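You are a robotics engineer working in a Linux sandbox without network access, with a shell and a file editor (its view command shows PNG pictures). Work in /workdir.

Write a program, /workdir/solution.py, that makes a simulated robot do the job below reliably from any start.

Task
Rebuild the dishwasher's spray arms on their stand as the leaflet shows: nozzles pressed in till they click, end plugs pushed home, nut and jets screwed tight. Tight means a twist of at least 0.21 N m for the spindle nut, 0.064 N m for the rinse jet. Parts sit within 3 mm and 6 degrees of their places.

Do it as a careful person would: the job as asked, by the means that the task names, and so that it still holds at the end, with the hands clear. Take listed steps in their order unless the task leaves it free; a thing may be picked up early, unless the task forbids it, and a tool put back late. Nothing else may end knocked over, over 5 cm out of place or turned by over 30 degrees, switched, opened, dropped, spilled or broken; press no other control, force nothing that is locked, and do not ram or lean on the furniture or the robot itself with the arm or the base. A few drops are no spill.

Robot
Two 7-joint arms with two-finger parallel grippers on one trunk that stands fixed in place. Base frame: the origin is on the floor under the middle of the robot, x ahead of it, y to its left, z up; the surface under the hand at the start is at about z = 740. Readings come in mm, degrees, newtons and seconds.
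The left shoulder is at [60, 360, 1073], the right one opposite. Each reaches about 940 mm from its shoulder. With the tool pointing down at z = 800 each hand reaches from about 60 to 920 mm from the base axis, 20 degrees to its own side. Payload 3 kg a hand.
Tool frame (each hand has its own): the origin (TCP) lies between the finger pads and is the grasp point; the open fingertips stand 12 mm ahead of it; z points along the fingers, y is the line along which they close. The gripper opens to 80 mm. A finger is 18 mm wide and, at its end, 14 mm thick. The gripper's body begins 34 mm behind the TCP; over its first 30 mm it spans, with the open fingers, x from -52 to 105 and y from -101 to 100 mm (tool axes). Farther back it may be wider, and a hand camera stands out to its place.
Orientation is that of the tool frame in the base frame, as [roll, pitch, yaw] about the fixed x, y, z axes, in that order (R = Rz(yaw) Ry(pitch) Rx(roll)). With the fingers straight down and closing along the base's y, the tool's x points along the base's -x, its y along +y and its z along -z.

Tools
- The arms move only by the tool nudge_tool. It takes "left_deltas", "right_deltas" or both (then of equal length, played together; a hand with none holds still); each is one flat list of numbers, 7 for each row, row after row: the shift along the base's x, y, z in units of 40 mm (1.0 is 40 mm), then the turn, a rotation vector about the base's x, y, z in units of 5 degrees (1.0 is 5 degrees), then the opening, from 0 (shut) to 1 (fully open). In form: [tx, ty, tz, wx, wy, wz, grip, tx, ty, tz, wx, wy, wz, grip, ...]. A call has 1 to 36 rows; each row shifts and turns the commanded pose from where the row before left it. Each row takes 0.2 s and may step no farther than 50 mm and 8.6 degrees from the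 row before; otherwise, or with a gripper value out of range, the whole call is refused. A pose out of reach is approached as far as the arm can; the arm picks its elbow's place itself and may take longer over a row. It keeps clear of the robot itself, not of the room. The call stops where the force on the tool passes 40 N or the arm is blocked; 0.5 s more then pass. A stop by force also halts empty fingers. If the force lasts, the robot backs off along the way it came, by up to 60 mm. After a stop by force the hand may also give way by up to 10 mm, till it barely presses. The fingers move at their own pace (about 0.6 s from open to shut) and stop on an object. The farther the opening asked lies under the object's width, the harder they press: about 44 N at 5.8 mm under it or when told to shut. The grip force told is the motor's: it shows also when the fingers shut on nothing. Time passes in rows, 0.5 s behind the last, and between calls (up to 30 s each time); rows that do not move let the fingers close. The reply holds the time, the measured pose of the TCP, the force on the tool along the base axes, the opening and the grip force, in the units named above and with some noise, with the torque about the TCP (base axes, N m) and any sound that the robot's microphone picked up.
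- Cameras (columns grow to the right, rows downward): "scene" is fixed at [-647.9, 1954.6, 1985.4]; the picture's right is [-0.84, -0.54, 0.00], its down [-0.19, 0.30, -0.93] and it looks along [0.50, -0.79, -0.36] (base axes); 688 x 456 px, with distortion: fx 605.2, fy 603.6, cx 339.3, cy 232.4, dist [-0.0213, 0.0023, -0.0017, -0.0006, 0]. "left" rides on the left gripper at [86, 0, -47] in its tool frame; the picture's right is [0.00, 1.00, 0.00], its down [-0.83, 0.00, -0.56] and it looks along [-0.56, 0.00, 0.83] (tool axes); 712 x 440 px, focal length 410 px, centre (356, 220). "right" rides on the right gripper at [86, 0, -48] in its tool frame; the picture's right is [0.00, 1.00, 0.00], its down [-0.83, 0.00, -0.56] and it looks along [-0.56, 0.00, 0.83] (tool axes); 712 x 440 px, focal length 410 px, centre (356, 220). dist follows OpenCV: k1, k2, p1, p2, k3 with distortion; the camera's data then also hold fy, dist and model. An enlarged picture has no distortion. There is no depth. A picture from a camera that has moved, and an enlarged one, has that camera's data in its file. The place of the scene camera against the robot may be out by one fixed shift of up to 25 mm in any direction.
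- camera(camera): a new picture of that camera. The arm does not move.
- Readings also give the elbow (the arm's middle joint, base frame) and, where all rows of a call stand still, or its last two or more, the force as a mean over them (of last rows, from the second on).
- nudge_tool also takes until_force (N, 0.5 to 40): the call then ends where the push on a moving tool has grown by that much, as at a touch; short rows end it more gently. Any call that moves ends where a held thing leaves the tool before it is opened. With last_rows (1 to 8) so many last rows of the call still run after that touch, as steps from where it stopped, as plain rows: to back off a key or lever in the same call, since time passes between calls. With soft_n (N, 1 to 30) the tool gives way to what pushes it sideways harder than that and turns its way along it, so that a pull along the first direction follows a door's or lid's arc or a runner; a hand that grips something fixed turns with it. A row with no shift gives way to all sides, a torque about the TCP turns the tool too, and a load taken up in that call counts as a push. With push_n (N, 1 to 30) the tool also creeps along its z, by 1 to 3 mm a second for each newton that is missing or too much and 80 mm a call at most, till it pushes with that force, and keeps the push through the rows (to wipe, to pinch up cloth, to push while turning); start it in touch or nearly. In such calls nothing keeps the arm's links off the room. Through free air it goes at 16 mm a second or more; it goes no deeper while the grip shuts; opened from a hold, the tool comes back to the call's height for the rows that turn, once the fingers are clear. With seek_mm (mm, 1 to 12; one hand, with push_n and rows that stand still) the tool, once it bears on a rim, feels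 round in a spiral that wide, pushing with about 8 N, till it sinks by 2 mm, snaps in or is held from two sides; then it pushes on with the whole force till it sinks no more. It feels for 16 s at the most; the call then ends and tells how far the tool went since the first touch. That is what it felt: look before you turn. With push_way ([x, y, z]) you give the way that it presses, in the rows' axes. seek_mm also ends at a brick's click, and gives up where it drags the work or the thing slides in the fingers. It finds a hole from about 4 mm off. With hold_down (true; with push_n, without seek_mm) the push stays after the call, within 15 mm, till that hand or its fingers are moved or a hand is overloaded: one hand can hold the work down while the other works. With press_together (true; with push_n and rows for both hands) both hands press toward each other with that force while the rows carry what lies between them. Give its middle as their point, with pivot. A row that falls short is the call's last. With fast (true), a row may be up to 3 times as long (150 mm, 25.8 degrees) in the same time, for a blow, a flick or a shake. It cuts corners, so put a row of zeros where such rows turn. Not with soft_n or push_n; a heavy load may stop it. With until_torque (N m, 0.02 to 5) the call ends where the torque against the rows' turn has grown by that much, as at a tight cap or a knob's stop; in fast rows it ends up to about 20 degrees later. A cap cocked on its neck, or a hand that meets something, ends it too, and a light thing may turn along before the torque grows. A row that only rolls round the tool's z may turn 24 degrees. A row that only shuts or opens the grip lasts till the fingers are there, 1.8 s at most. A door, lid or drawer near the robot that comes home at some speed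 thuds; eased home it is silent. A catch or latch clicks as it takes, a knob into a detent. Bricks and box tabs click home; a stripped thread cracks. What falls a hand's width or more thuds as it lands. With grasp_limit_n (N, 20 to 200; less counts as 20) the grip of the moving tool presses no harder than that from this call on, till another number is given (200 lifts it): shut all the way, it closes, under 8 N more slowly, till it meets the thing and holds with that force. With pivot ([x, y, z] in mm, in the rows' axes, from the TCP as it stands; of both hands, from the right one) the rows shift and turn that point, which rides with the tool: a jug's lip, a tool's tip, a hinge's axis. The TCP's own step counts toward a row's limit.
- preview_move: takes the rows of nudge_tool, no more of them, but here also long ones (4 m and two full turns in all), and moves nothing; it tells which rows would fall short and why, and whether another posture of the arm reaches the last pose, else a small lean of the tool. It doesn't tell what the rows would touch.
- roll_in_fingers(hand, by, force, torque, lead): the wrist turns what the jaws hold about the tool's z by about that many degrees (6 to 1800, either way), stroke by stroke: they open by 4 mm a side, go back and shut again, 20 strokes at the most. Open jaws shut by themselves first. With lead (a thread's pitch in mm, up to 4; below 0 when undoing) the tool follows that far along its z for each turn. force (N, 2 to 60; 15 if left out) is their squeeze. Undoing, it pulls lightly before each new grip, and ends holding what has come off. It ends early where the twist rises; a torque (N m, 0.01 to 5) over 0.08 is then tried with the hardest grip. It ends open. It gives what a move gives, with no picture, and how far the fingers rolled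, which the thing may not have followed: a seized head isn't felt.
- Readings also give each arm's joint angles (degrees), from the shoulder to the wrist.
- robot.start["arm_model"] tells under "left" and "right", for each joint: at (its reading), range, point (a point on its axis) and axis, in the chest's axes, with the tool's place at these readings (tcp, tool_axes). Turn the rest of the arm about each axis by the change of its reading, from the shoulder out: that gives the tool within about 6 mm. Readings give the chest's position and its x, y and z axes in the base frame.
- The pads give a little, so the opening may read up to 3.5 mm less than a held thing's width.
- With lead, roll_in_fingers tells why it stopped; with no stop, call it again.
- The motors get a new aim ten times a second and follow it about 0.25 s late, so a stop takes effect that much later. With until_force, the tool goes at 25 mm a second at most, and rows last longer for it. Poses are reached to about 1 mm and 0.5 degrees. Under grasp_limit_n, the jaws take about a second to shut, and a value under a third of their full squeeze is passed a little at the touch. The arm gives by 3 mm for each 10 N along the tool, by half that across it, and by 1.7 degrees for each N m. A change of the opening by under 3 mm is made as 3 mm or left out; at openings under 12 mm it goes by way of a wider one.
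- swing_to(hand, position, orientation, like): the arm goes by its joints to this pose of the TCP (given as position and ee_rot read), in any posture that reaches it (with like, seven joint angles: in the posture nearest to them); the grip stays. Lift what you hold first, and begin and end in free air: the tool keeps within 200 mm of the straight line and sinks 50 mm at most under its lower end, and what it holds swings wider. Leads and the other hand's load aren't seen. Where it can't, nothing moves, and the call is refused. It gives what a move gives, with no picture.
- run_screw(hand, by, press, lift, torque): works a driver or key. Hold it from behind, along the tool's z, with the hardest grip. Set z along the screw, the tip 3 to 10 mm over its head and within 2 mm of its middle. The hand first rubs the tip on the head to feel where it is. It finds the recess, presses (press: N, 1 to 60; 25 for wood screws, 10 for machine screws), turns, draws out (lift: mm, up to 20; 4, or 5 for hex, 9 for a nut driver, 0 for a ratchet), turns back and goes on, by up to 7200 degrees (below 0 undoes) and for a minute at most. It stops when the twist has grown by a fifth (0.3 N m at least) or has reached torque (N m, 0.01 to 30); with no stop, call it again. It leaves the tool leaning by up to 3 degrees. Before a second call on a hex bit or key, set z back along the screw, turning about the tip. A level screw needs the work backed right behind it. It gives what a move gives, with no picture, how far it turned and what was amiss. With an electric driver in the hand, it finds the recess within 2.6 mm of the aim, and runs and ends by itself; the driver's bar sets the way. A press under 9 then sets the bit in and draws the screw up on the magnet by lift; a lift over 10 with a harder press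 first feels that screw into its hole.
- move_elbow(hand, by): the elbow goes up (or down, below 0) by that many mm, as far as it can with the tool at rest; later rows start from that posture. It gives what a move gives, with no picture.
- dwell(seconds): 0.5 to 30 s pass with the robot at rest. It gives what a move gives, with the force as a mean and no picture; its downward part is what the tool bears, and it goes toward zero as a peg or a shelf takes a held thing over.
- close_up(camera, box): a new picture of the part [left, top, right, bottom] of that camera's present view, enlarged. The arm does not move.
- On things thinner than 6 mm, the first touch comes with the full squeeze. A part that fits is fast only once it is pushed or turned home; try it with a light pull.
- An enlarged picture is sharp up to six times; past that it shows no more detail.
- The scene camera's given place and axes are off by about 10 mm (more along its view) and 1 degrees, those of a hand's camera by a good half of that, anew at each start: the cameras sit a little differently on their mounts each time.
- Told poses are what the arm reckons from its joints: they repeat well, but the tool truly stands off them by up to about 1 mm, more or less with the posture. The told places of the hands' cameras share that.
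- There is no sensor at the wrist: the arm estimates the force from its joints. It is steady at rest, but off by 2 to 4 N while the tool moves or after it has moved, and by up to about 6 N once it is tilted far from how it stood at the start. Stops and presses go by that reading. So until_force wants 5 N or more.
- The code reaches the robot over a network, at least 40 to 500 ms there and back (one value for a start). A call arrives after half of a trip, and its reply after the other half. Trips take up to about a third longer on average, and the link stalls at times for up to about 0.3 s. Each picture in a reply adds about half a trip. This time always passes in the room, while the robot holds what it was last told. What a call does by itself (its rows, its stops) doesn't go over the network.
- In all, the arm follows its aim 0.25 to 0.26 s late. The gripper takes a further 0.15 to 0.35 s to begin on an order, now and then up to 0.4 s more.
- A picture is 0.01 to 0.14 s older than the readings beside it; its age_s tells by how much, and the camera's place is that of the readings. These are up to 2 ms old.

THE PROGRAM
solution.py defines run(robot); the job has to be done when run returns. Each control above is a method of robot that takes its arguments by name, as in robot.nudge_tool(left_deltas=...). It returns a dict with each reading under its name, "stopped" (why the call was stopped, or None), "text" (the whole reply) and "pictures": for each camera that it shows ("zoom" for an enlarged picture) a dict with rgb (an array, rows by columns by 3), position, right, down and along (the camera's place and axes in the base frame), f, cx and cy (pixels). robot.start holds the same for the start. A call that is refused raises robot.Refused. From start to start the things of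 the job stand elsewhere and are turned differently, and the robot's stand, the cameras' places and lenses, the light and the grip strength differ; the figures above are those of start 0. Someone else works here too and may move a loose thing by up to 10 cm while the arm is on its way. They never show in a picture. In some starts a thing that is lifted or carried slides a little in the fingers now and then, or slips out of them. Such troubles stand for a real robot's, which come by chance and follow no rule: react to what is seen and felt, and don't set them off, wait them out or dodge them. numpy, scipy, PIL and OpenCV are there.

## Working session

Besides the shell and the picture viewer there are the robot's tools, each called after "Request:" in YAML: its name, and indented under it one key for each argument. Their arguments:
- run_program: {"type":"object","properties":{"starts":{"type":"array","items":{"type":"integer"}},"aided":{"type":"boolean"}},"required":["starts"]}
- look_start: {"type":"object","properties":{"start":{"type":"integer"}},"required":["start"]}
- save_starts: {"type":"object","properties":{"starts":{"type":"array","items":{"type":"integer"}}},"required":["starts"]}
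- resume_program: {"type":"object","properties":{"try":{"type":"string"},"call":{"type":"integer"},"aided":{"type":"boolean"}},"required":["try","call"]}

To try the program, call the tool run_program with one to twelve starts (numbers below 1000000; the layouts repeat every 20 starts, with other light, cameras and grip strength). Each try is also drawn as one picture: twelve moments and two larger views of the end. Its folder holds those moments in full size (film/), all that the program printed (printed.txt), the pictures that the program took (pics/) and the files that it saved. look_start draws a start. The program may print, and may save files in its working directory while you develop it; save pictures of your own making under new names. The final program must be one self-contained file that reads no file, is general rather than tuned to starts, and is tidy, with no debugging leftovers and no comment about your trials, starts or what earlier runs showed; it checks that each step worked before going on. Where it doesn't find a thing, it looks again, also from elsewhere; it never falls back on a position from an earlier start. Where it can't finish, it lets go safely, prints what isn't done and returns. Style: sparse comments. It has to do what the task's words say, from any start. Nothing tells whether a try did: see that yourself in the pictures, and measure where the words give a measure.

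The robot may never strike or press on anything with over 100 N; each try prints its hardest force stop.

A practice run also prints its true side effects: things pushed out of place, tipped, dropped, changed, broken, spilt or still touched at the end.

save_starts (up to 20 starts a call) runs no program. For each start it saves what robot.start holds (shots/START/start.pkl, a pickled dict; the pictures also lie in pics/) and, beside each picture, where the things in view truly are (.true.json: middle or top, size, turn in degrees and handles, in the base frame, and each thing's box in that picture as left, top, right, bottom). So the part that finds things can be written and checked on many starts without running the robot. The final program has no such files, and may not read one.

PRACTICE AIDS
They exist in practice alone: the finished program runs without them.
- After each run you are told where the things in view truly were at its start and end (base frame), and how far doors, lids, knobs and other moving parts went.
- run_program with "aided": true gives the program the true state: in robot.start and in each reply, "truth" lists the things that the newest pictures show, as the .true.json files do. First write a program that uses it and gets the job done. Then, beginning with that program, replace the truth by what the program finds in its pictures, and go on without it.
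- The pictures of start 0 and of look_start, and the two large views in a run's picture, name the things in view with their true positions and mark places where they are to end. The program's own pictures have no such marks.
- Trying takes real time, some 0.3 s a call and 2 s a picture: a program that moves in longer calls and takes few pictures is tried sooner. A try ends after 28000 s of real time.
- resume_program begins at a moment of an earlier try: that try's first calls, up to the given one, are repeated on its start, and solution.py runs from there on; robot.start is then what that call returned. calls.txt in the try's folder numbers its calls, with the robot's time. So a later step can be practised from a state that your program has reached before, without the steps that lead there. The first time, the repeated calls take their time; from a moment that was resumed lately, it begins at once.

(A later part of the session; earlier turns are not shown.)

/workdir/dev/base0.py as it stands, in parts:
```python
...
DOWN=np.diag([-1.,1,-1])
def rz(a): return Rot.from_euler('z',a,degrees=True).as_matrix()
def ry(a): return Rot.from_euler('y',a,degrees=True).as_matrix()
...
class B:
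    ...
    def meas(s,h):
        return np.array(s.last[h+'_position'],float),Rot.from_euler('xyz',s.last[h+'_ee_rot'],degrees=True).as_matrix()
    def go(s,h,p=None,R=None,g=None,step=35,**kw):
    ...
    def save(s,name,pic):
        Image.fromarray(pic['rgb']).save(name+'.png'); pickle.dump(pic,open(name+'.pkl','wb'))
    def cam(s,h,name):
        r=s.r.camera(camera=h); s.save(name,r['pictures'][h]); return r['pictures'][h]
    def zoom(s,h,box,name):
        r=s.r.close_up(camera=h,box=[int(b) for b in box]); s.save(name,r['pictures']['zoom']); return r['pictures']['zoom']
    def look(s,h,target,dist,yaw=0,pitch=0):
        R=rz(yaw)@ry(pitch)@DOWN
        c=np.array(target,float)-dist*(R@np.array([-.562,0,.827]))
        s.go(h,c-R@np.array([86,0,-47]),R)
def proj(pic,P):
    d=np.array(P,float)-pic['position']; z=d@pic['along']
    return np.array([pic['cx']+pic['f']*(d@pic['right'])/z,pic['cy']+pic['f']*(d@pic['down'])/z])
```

View /tmp/m.png

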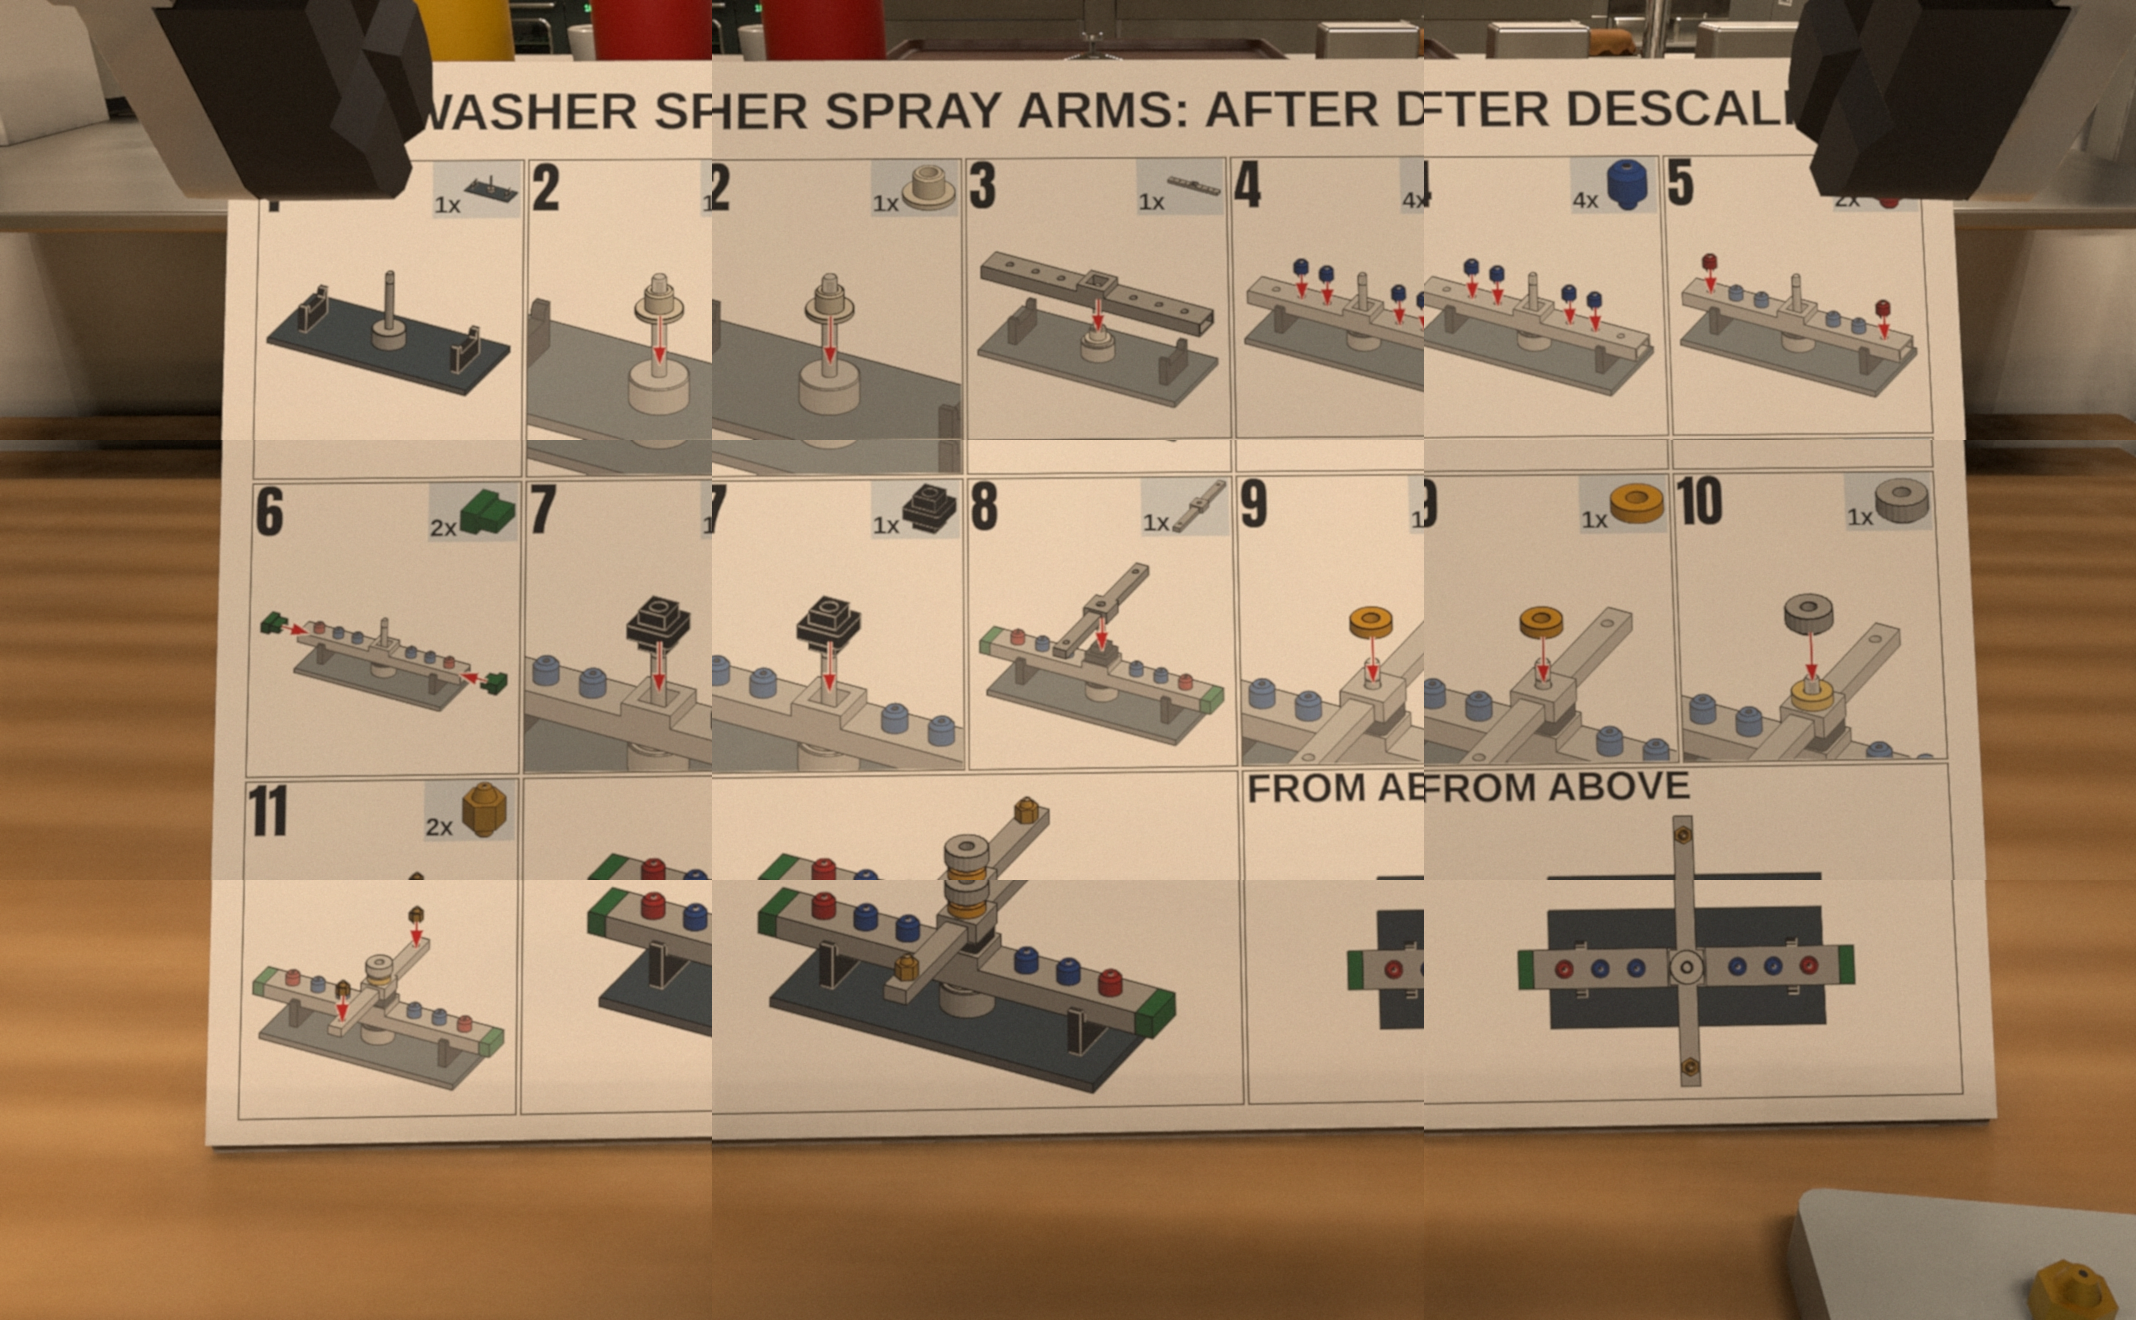

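```bash
cd /workdir; cat dev/base0.py > solution.py; cat >> solution.py <<'EOF'
def run(robot):
    b=B(robot)
    def shot(h,name,P,w):
        q=b.meas(h); 
        pos=q[0]+q[1]@np.array([86,0,-47]); 
        pic=dict(position=pos,right=q[1]@np.array([0,1,0]),down=q[1]@np.array([-.827,0,-.562]),along=q[1]@np.array([-.562,0,.827]),f=410,cx=356,cy=220)
        u=proj(pic,P); s=410*w/((np.array(P)-pos)@pic['along'])/2; s=max(s,59)
        u=np.clip(u,[s,s*.618],[712-s,440-s*.618])
        b.zoom(h,[u[0]-s,u[1]-s*.618,u[0]+s,u[1]+s*.618],name)
    b.go('left',[500,400,1050])
    b.look('right',[547,-85,790],250,0,-25)
    b.cam('right','stand_side')
    shot('right','stand_spindle',[547,-85,795],190)
    shot('right','stand_cradle',[538,-185,770],100)
    b.look('right',[547,-85,790],250,0,20)
    b.cam('right','stand_top')
    b.look('right',[470,-335,775],190,0,-10)
    shot('right','bush',[470,-304,769],60)
    shot('right','coupling',[467,-371,775],70)
    shot('right','ring',[534,-312,764],60)
    b.look('right',[640,-380,775],190,0,-20)
    shot('right','nut',[617,-381,768],60)
    shot('right','jet',[696,-391,768],50)
    shot('right','rinse_hub',[569,-449,768],70)
    shot('right','rinse_end',[660,-461,768],70)
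    b.go('right',[500,-300,1050],DOWN)
    b.look('left',[640,230,775],190,0,-15)
    shot('left','plug',[655,211,775],80)
    shot('left','nozzle_up',[595,195,763],50)
    shot('left','wash_hub',[595,325,774],80)
    b.look('left',[640,230,775],190,-70,-15)
    shot('left','plug2',[655,211,775],80)
    b.go('left',[500,400,1050],DOWN)
    b.look('left',[450,270,765],220,0,-15)
    shot('left','wash_end',[450,325,770],80)
    shot('left','nozzle_lying',[426,216,748],50)
    b.look('left',[450,270,765],300,0,20)
    b.cam('left','left_top')
    b.look('left',[661,383,748],180,0,25)
    shot('left','nozzle_lying2',[661,383,748],50)
    b.go('left',[500,200,1050],DOWN)
    b.go('right',[500,-150,1080],rz(90)@ry(-50)@DOWN)
    b.cam('right','hand_side')
    b.go('left',[500,200,1050],rz(-90)@DOWN)
    b.cam('right','hand_side2')
EOF
```

```text
(no output)
```

Request:
run_program:
  starts: [0]
  aided: true

```text
start 0: the program ran to its end; ended at 44 s after 36 calls; force stops 0; side effects: none; picture: runs/003_start0/film.png
truly, at the start (base frame, mm): spray arm stand middle [547.0, -85.0, 793.0], turned -95.0 degrees; bearing bush middle [470.0, -304.0, 769.0], turned -97.0 degrees; steel wash arm middle [595.0, 325.0, 774.0], turned 0.0 degrees; steel rinse arm middle [569.0, -449.0, 768.0], turned -97.0 degrees; thrust ring middle [534.0, -312.0, 764.0], turned -97.0 degrees; arm end plug middle [655.0, 211.0, 775.0], turned -94.0 degrees; arm end plug middle [723.0, 211.0, 775.0], turned -94.0 degrees; spindle nut middle [617.0, -381.0, 768.0], turned -97.0 degrees; blue wash nozzle middle [426.0, 216.0, 748.0], turned 171.0 degrees; blue wash nozzle middle [595.0, 195.0, 763.0], turned -90.0 degrees; red wash nozzle middle [661.0,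 383.0, 748.0], turned 127.0 degrees; rinse jet middle [703.0, -331.0, 765.0], turned -97.0 degrees; rinse jet middle [696.0, -391.0, 765.0], turned -97.0 degrees; grey nozzle board middle [595.0, 250.0, 750.0], turned -90.0 degrees; grey draining board middle [577.0, -372.0, 750.0], turned -97.0 degrees; spray arm leaflet middle [874.0, -144.0, 873.0], turned -89.0 degrees
truly, at the end (base frame, mm): spray arm stand middle [547.0, -85.0, 793.0], turned -95.0 degrees; bearing bush middle [470.0, -304.0, 769.0], turned -97.0 degrees; steel wash arm middle [595.0, 325.0, 774.0], turned 0.0 degrees; square coupling middle [467.0, -371.0, 775.0], turned -97.0 degrees; steel rinse arm middle [569.0, -449.0, 768.0], turned -97.0 degrees; thrust ring middle [534.0, -312.0, 764.0], turned -97.0 degrees; arm end plug middle [655.0, 211.0, 775.0], turned -94.0 degrees; arm end plug middle [723.0, 211.0, 775.0], turned -94.0 degrees; spindle nut middle [617.0, -381.0, 768.0], turned -97.0 degrees; blue wash nozzle middle [426.0, 216.0, 748.0], turned 171.0 degrees; blue wash nozzle middle [500.0, 119.0, 749.0], turned -54.0 degrees; blue wash nozzle middle [540.0, 195.0, 763.0], turned -90.0 degrees; blue wash nozzle middle [595.0, 195.0, 763.0], turned -90.0 degrees; red wash nozzle middle [485.0, 195.0, 763.0], turned -90.0 degrees; red wash nozzle middle [661.0, 383.0, 748.0], turned 127.0 degrees; grey nozzle board middle [595.0, 250.0, 750.0], turned -90.0 degrees
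left -> [ 500.  400. 1050.] got [500.1, 399.9, 1048.8] [-179.9, 0.1, 179.8] None []
right -> [430.1 -85.  911.7] got [429.0, -85.0, 911.7] [179.9, 25.1, 179.9] None []
right -> [550.4 -85.  958.8] got [550.9, -84.7, 959.3] [179.9, -20.2, -179.7] None []
right -> [ 430.4 -335.   879.8] got [430.7, -334.7, 879.1] [180.0, 9.8, -179.8] None []
right -> [ 582.8 -380.   871.4] got [583.8, -380.1, 870.4] [-179.9, 19.8, -180.0] None []
right -> [ 500. -300. 1050.] got [500.9, -301.1, 1048.9] [-180.0, 0.0, 179.8] None []
left -> [591.4 230.  876. ] got [591.0, 230.2, 875.6] [179.8, 14.9, -179.9] None []
left -> [623.4 275.6 876. ] got [623.8, 276.0, 875.2] [180.0, 15.0, 109.7] None []
left -> [ 500.  400. 1050.] got [500.1, 400.0, 1047.7] [-179.9, 0.3, -179.9] None []
left -> [378.7 270.  885.6] got [379.5, 270.3, 884.3] [179.7, 14.8, -179.9] None []
left -> [441.2 270.  982.2] got [440.8, 270.8, 981.4] [179.7, -19.8, -179.9] None []
left -> [690.3 383.  846.7] got [690.8, 384.3, 844.8] [-179.9, -25.3, -180.0] None []
left -> [ 500.  200. 1050.] got [501.2, 200.8, 1047.5] [-179.8, 0.1, -179.9] None []
right -> [ 500. -150. 1080.] got [501.0, -150.6, 1079.7] [-179.6, 50.0, -89.7] None []
left -> [ 500.  200. 1050.] got [501.0, 200.4, 1048.1] [-179.9, -0.1, 89.7] None []
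```

```bash
cd /workdir; cat > dev/mont.py <<'EOF'
import sys
from PIL import Image, ImageDraw
# mont.py cols scale rot files...
cols=int(sys.argv[1]); sc=float(sys.argv[2]); rot=int(sys.argv[3]); fs=sys.argv[4:]
ims=[Image.open(f).convert('RGB').rotate(rot) for f in fs]
w=int(max(i.width for i in ims)*sc); h=int(max(i.height for i in ims)*sc)
W=Image.new('RGB',(w*cols,h*((len(ims)+cols-1)//cols)))
for k,(i,f) in enumerate(zip(ims,fs)):
    i=i.resize((int(i.width*sc),int(i.height*sc)),Image.LANCZOS); ImageDraw.Draw(i).text((3,3),'/'.join(f.split('/')[-2:]),fill=(0,255,255))
    W.paste(i,(w*(k%cols),h*(k//cols)))
W.save('/tmp/m.png')
EOF
cd runs/003_start0; python3 ../../dev/mont.py 3 0.9 180 stand_side.png stand_spindle.png stand_cradle.png stand_top.png bush.png coupling.png ring.png nut.png jet.png rinse_hub.png rinse_end.png; cp /tmp/m.png /tmp/m1.png;  python3 ../../dev/mont.py 3 0.9 180 plug.png plug2.png nozzle_up.png wash_hub.png wash_end.png nozzle_lying.png nozzle_lying2.png left_top.png hand_side.png hand_side2.png
```

```text
(no output)
```

View /tmp/m1.png

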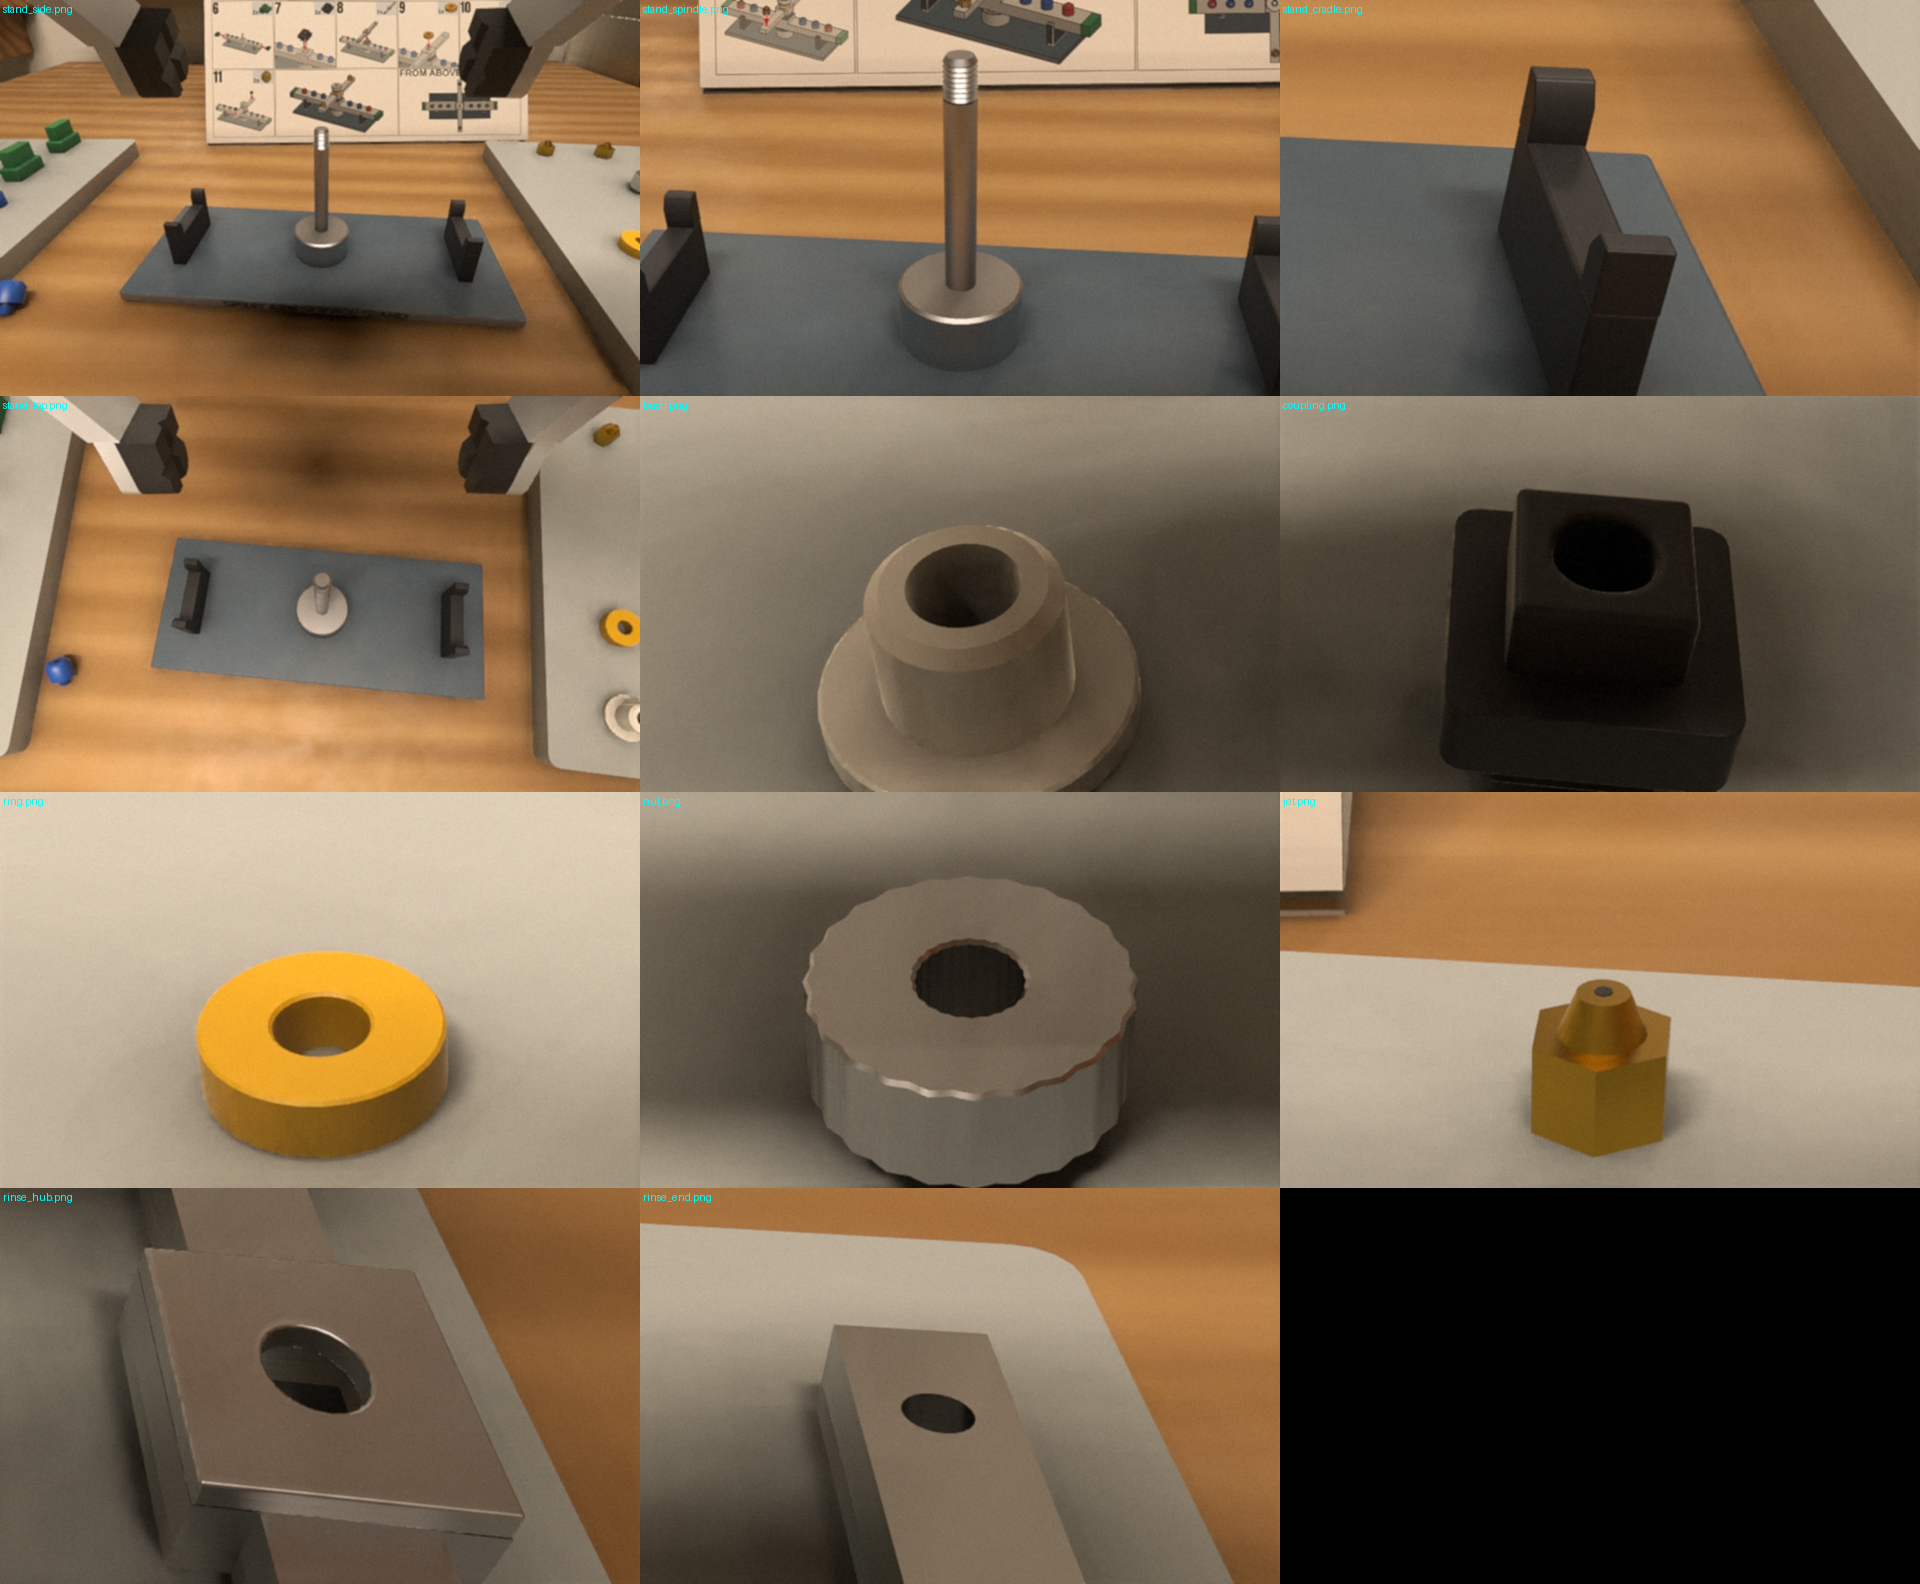

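View /tmp/m.png

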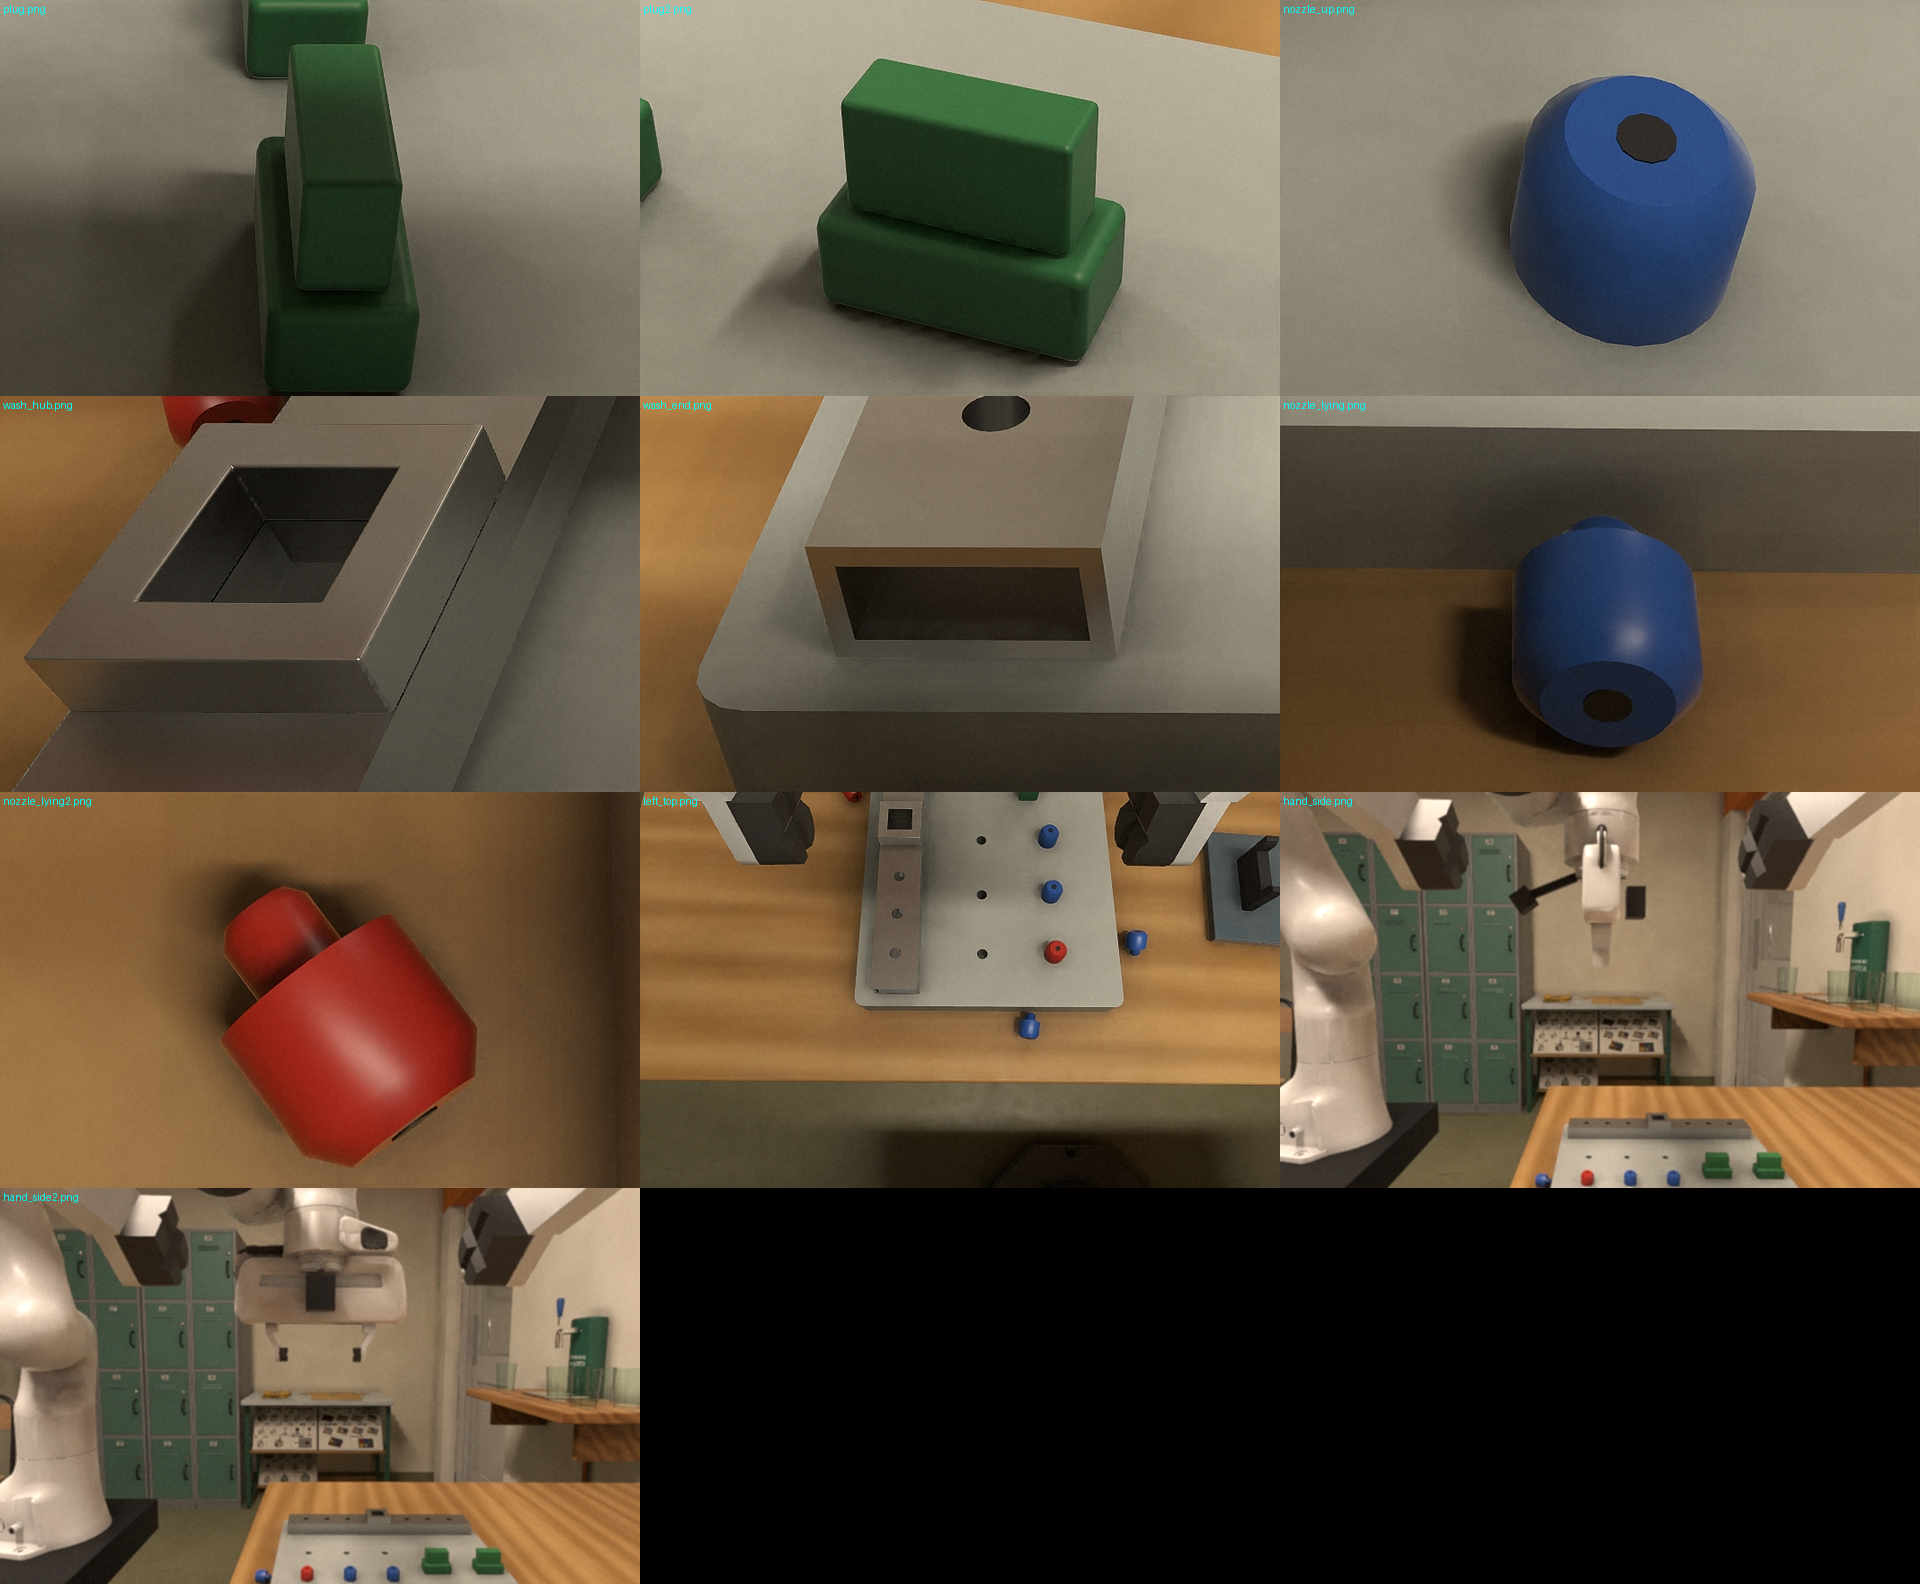

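```bash
cd /workdir; cat dev/base0.py > solution.py; cat >> solution.py <<'EOF'
import time
def run(robot):
    b=B(robot)
    def nud(h,d,w=(0,0,0),g=1,n=1,extra=0):
        r=robot.nudge_tool(**{h+'_deltas':[float(x) for x in list(np.array(d)/n/40)+list(np.array(w)/n/5)+[g]]*n+[0,0,0,0,0,0,g]*extra}); b.last=r
        print(d,w,'t',r['time'],r[h+'_position'],r[h+'_ee_rot'],r[h+'_wrist_force'],r[h+'_width'])
    b.go('left',[500,400,1050])
    b.go('right',[540,-85,920])
    for i in range(3): nud('right',[0,0,0])
    for i in range(4): nud('right',[0.3,0,0])
    for i in range(4): nud('right',[-0.3,0,0])
    for i in range(3): nud('right',[0,0.5,0])
    for i in range(3): nud('right',[0,-0.5,0])
    for i in range(3): nud('right',[0,0,-0.5])
    for i in range(3): nud('right',[0,0,0.5])
    nud('right',[0,0,30]); nud('right',[0,0,0]); nud('right',[0,0,-30]); nud('right',[0,0,0]);
    nud('right',[0,0,30],n=5,extra=2); nud('right',[0,0,-30],n=5,extra=2);
    nud('right',[0,30,0]); nud('right',[0,-30,0]);nud('right',[30,0,0]); nud('right',[-30,0,0]);
    nud('right',[0,0,0],[0,0,.3]);nud('right',[0,0,0],[0,0.3,0]);nud('right',[0,0,0],[0.3,0,0])
    r=robot.dwell(seconds=1); print(r['text'])
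    print(robot.preview_move(right_deltas=[0,0,0,0,0,30,1, 5,0,0,0,0,0,1, 5,0,0,0,0,0,1]))
    b.p['right'],b.R['right']=b.meas('right')
    b.go('right',[560,-380,900],DOWN)
    b.cam('right','fing80')
    b.zoom('right',[70,310,260,428],'fing80a')
    nud('right',[0,0,0],g=.25)
    b.cam('right','fing20')
    b.zoom('right',[256,310,456,434],'fing20a')
    nud('right',[0,0,0],g=0)
    b.zoom('right',[256,310,456,434],'fing0a')
    b.go('left',[500,100,1050],DOWN,g=.25)
    b.go('right',[500,-200,1100],rz(90)@ry(-55.8)@DOWN,g=1)
    p=b.cam('right','hand_side')
    print(b.last['text'])
    u=proj(p,[480,100,1090]); b.zoom('right',[u[0]-130,u[1]-80,u[0]+130,u[1]+80],'hand_side_z')
    b.go('left',[500,100,1050],rz(-90)@DOWN,g=.25)
    b.zoom('right',[u[0]-130,u[1]-80,u[0]+130,u[1]+80],'hand_front_z')
    print(b.last['text'])
EOF
```

```text
(no output)
```

Request:
run_program:
  starts: [0]

```text
start 0: the program ran to its end; ended at 57 s after 54 calls; force stops 0; side effects: none; picture: runs/004_start0/film.png
truly, at the start (base frame, mm): spray arm stand middle [547.0, -85.0, 793.0], turned -95.0 degrees; bearing bush middle [470.0, -304.0, 769.0], turned -97.0 degrees; steel wash arm middle [595.0, 325.0, 774.0], turned 0.0 degrees; steel rinse arm middle [569.0, -449.0, 768.0], turned -97.0 degrees; thrust ring middle [534.0, -312.0, 764.0], turned -97.0 degrees; arm end plug middle [655.0, 211.0, 775.0], turned -94.0 degrees; arm end plug middle [723.0, 211.0, 775.0], turned -94.0 degrees; spindle nut middle [617.0, -381.0, 768.0], turned -97.0 degrees; blue wash nozzle middle [426.0, 216.0, 748.0], turned 171.0 degrees; blue wash nozzle middle [595.0, 195.0, 763.0], turned -90.0 degrees; red wash nozzle middle [661.0, 383.0, 748.0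], turned 127.0 degrees; rinse jet middle [703.0, -331.0, 765.0], turned -97.0 degrees; rinse jet middle [696.0, -391.0, 765.0], turned -97.0 degrees; grey nozzle board middle [595.0, 250.0, 750.0], turned -90.0 degrees; grey draining board middle [577.0, -372.0, 750.0], turned -97.0 degrees; spray arm leaflet middle [874.0, -144.0, 873.0], turned -89.0 degrees
truly, at the end (base frame, mm): spray arm stand middle [547.0, -85.0, 793.0], turned -95.0 degrees; bearing bush middle [470.0, -304.0, 769.0], turned -97.0 degrees; steel wash arm middle [595.0, 325.0, 774.0], turned 0.0 degrees; square coupling middle [467.0, -371.0, 775.0], turned -97.0 degrees; steel rinse arm middle [569.0, -449.0, 768.0], turned -97.0 degrees; thrust ring middle [534.0, -312.0, 764.0], turned -97.0 degrees; arm end plug middle [655.0, 211.0, 775.0], turned -94.0 degrees; arm end plug middle [723.0, 211.0, 775.0], turned -94.0 degrees; spindle nut middle [617.0, -381.0, 768.0], turned -97.0 degrees; blue wash nozzle middle [426.0, 216.0, 748.0], turned 171.0 degrees; blue wash nozzle middle [595.0, 195.0, 763.0], turned -90.0 degrees; red wash nozzle middle [661.0, 383.0, 748.0], turned 127.0 degrees; grey nozzle board middle [595.0, 250.0, 750.0], turned -90.0 degrees; grey draining board middle [577.0, -372.0, 750.0], turned -97.0 degrees
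97.9, 1362.0]
chest position: [0.1, -0.1, 1072.9]
chest axes: [[1.0, 0.0, 0.0], [0.0, 1.0, 0.0], [0.0, 0.0, 1.0]]
{'stopped': None, 'text': 'right hand would fall short: row 3 (row 3: the arm is stretched; short by 123.0 mm and 0.0 degrees; no clear posture reaches the last pose from here)', 'right hand would fall short': 'row 3 (row 3: the arm is stretched; short by 123.0 mm and 0.0 degrees; no clear posture reaches the last pose from here)', 'pictures': {}}
right -> [ 560. -380.  900.] got [559.4, -379.9, 900.0] [179.8, -0.1, 179.8] None []
[0, 0, 0] (0, 0, 0) t 44.5 [559.3, -379.4, 899.6] [-180.0, -0.1, 179.7] [-0.8, 0.5, -1.0] 19.5
[0, 0, 0] (0, 0, 0) t 46.7 [559.3, -379.4, 899.6] [-180.0, -0.1, 179.7] [-0.9, 0.5, -0.9] 0.0
left -> [ 500.  100. 1050.] got [499.9, 99.4, 1049.7] [179.7, 0.0, -179.8] None []
right -> [ 500. -200. 1100.] got [499.7, -200.0, 1100.4] [-179.6, 55.6, -89.8] None []
time: 52.9
left_position: [499.5, 99.8, 1049.3]
left_ee_rot: [179.9, 0.1, -179.9]
left_wrist_force: [1.6, 1.2, -0.1]
left_wrist_torque: [-0.34, 0.16, 0.11]
left_width: 20.5
left_grasp_force: 0.0
left_joint angles: [14.2, -5.1, 16.2, 127.6, 1.5, 57.3, 29.6]
left_elbow: [104.1, 325.0, 1395.0]
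right_position: [499.7, -200.0, 1100.4]
right_ee_rot: [-179.6, 55.6, -89.8]
right_wrist_force: [4.6, -0.6, -1.6]
right_wrist_torque: [0.17, 0.15, 0.37]
right_width: 80.0
right_grasp_force: 0.1
right_joint angles: [9.5, -15.2, -6.9, 139.4, 60.2, 68.2, -117.8]
right_elbow: [58.0, -370.0, 1399.1]
right joints allow a turn about the tool's z of: [230.0, -90.0]
chest position: [0.1, -0.1, 1072.9]
chest axes: [[1.0, 0.0, 0.0001], [0.0, 1.0, 0.0], [-0.0001, 0.0, 1.0]]
left -> [ 500.  100. 1050.] got [499.6, 99.8, 1049.2] [-180.0, -0.1, 89.8] None []
time: 56.9
left_position: [499.6, 99.8, 1049.2]
left_ee_rot: [-180.0, -0.1, 89.8]
left_wrist_force: [0.5, -0.2, -0.3]
left_wrist_torque: [0.0, 0.26, 0.01]
left_width: 20.5
left_grasp_force: 0.2
left_joint angles: [17.8, -5.0, 12.6, 127.6, 1.2, 57.3, -60.5]
left_elbow: [105.0, 327.0, 1394.8]
right_position: [499.9, -200.3, 1100.0]
right_ee_rot: [-179.9, 55.7, -90.2]
right_wrist_force: [4.6, -0.6, -1.6]
right_wrist_torque: [0.17, 0.14, 0.37]
right_width: 80.0
right_grasp_force: 0.0
right_joint angles: [9.4, -15.1, -6.9, 139.5, 60.2, 68.3, -117.7]
right_elbow: [58.0, -370.0, 1399.1]
left joints allow a turn about the tool's z of: [150.0, -180.0]
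chest position: [0.1, -0.1, 1072.9]
chest axes: [[1.0, 0.0, 0.0], [0.0, 1.0, 0.0], [0.0, 0.0, 1.0]]
```

```bash
cd /workdir; d=$(ls -d runs/* | tail -1); cd $d; python3 ../../dev/mont.py 3 0.9 180 fing80a.png fing20a.png fing0a.png hand_side.png hand_side_z.png hand_front_z.png
```

```text
(no output)
```

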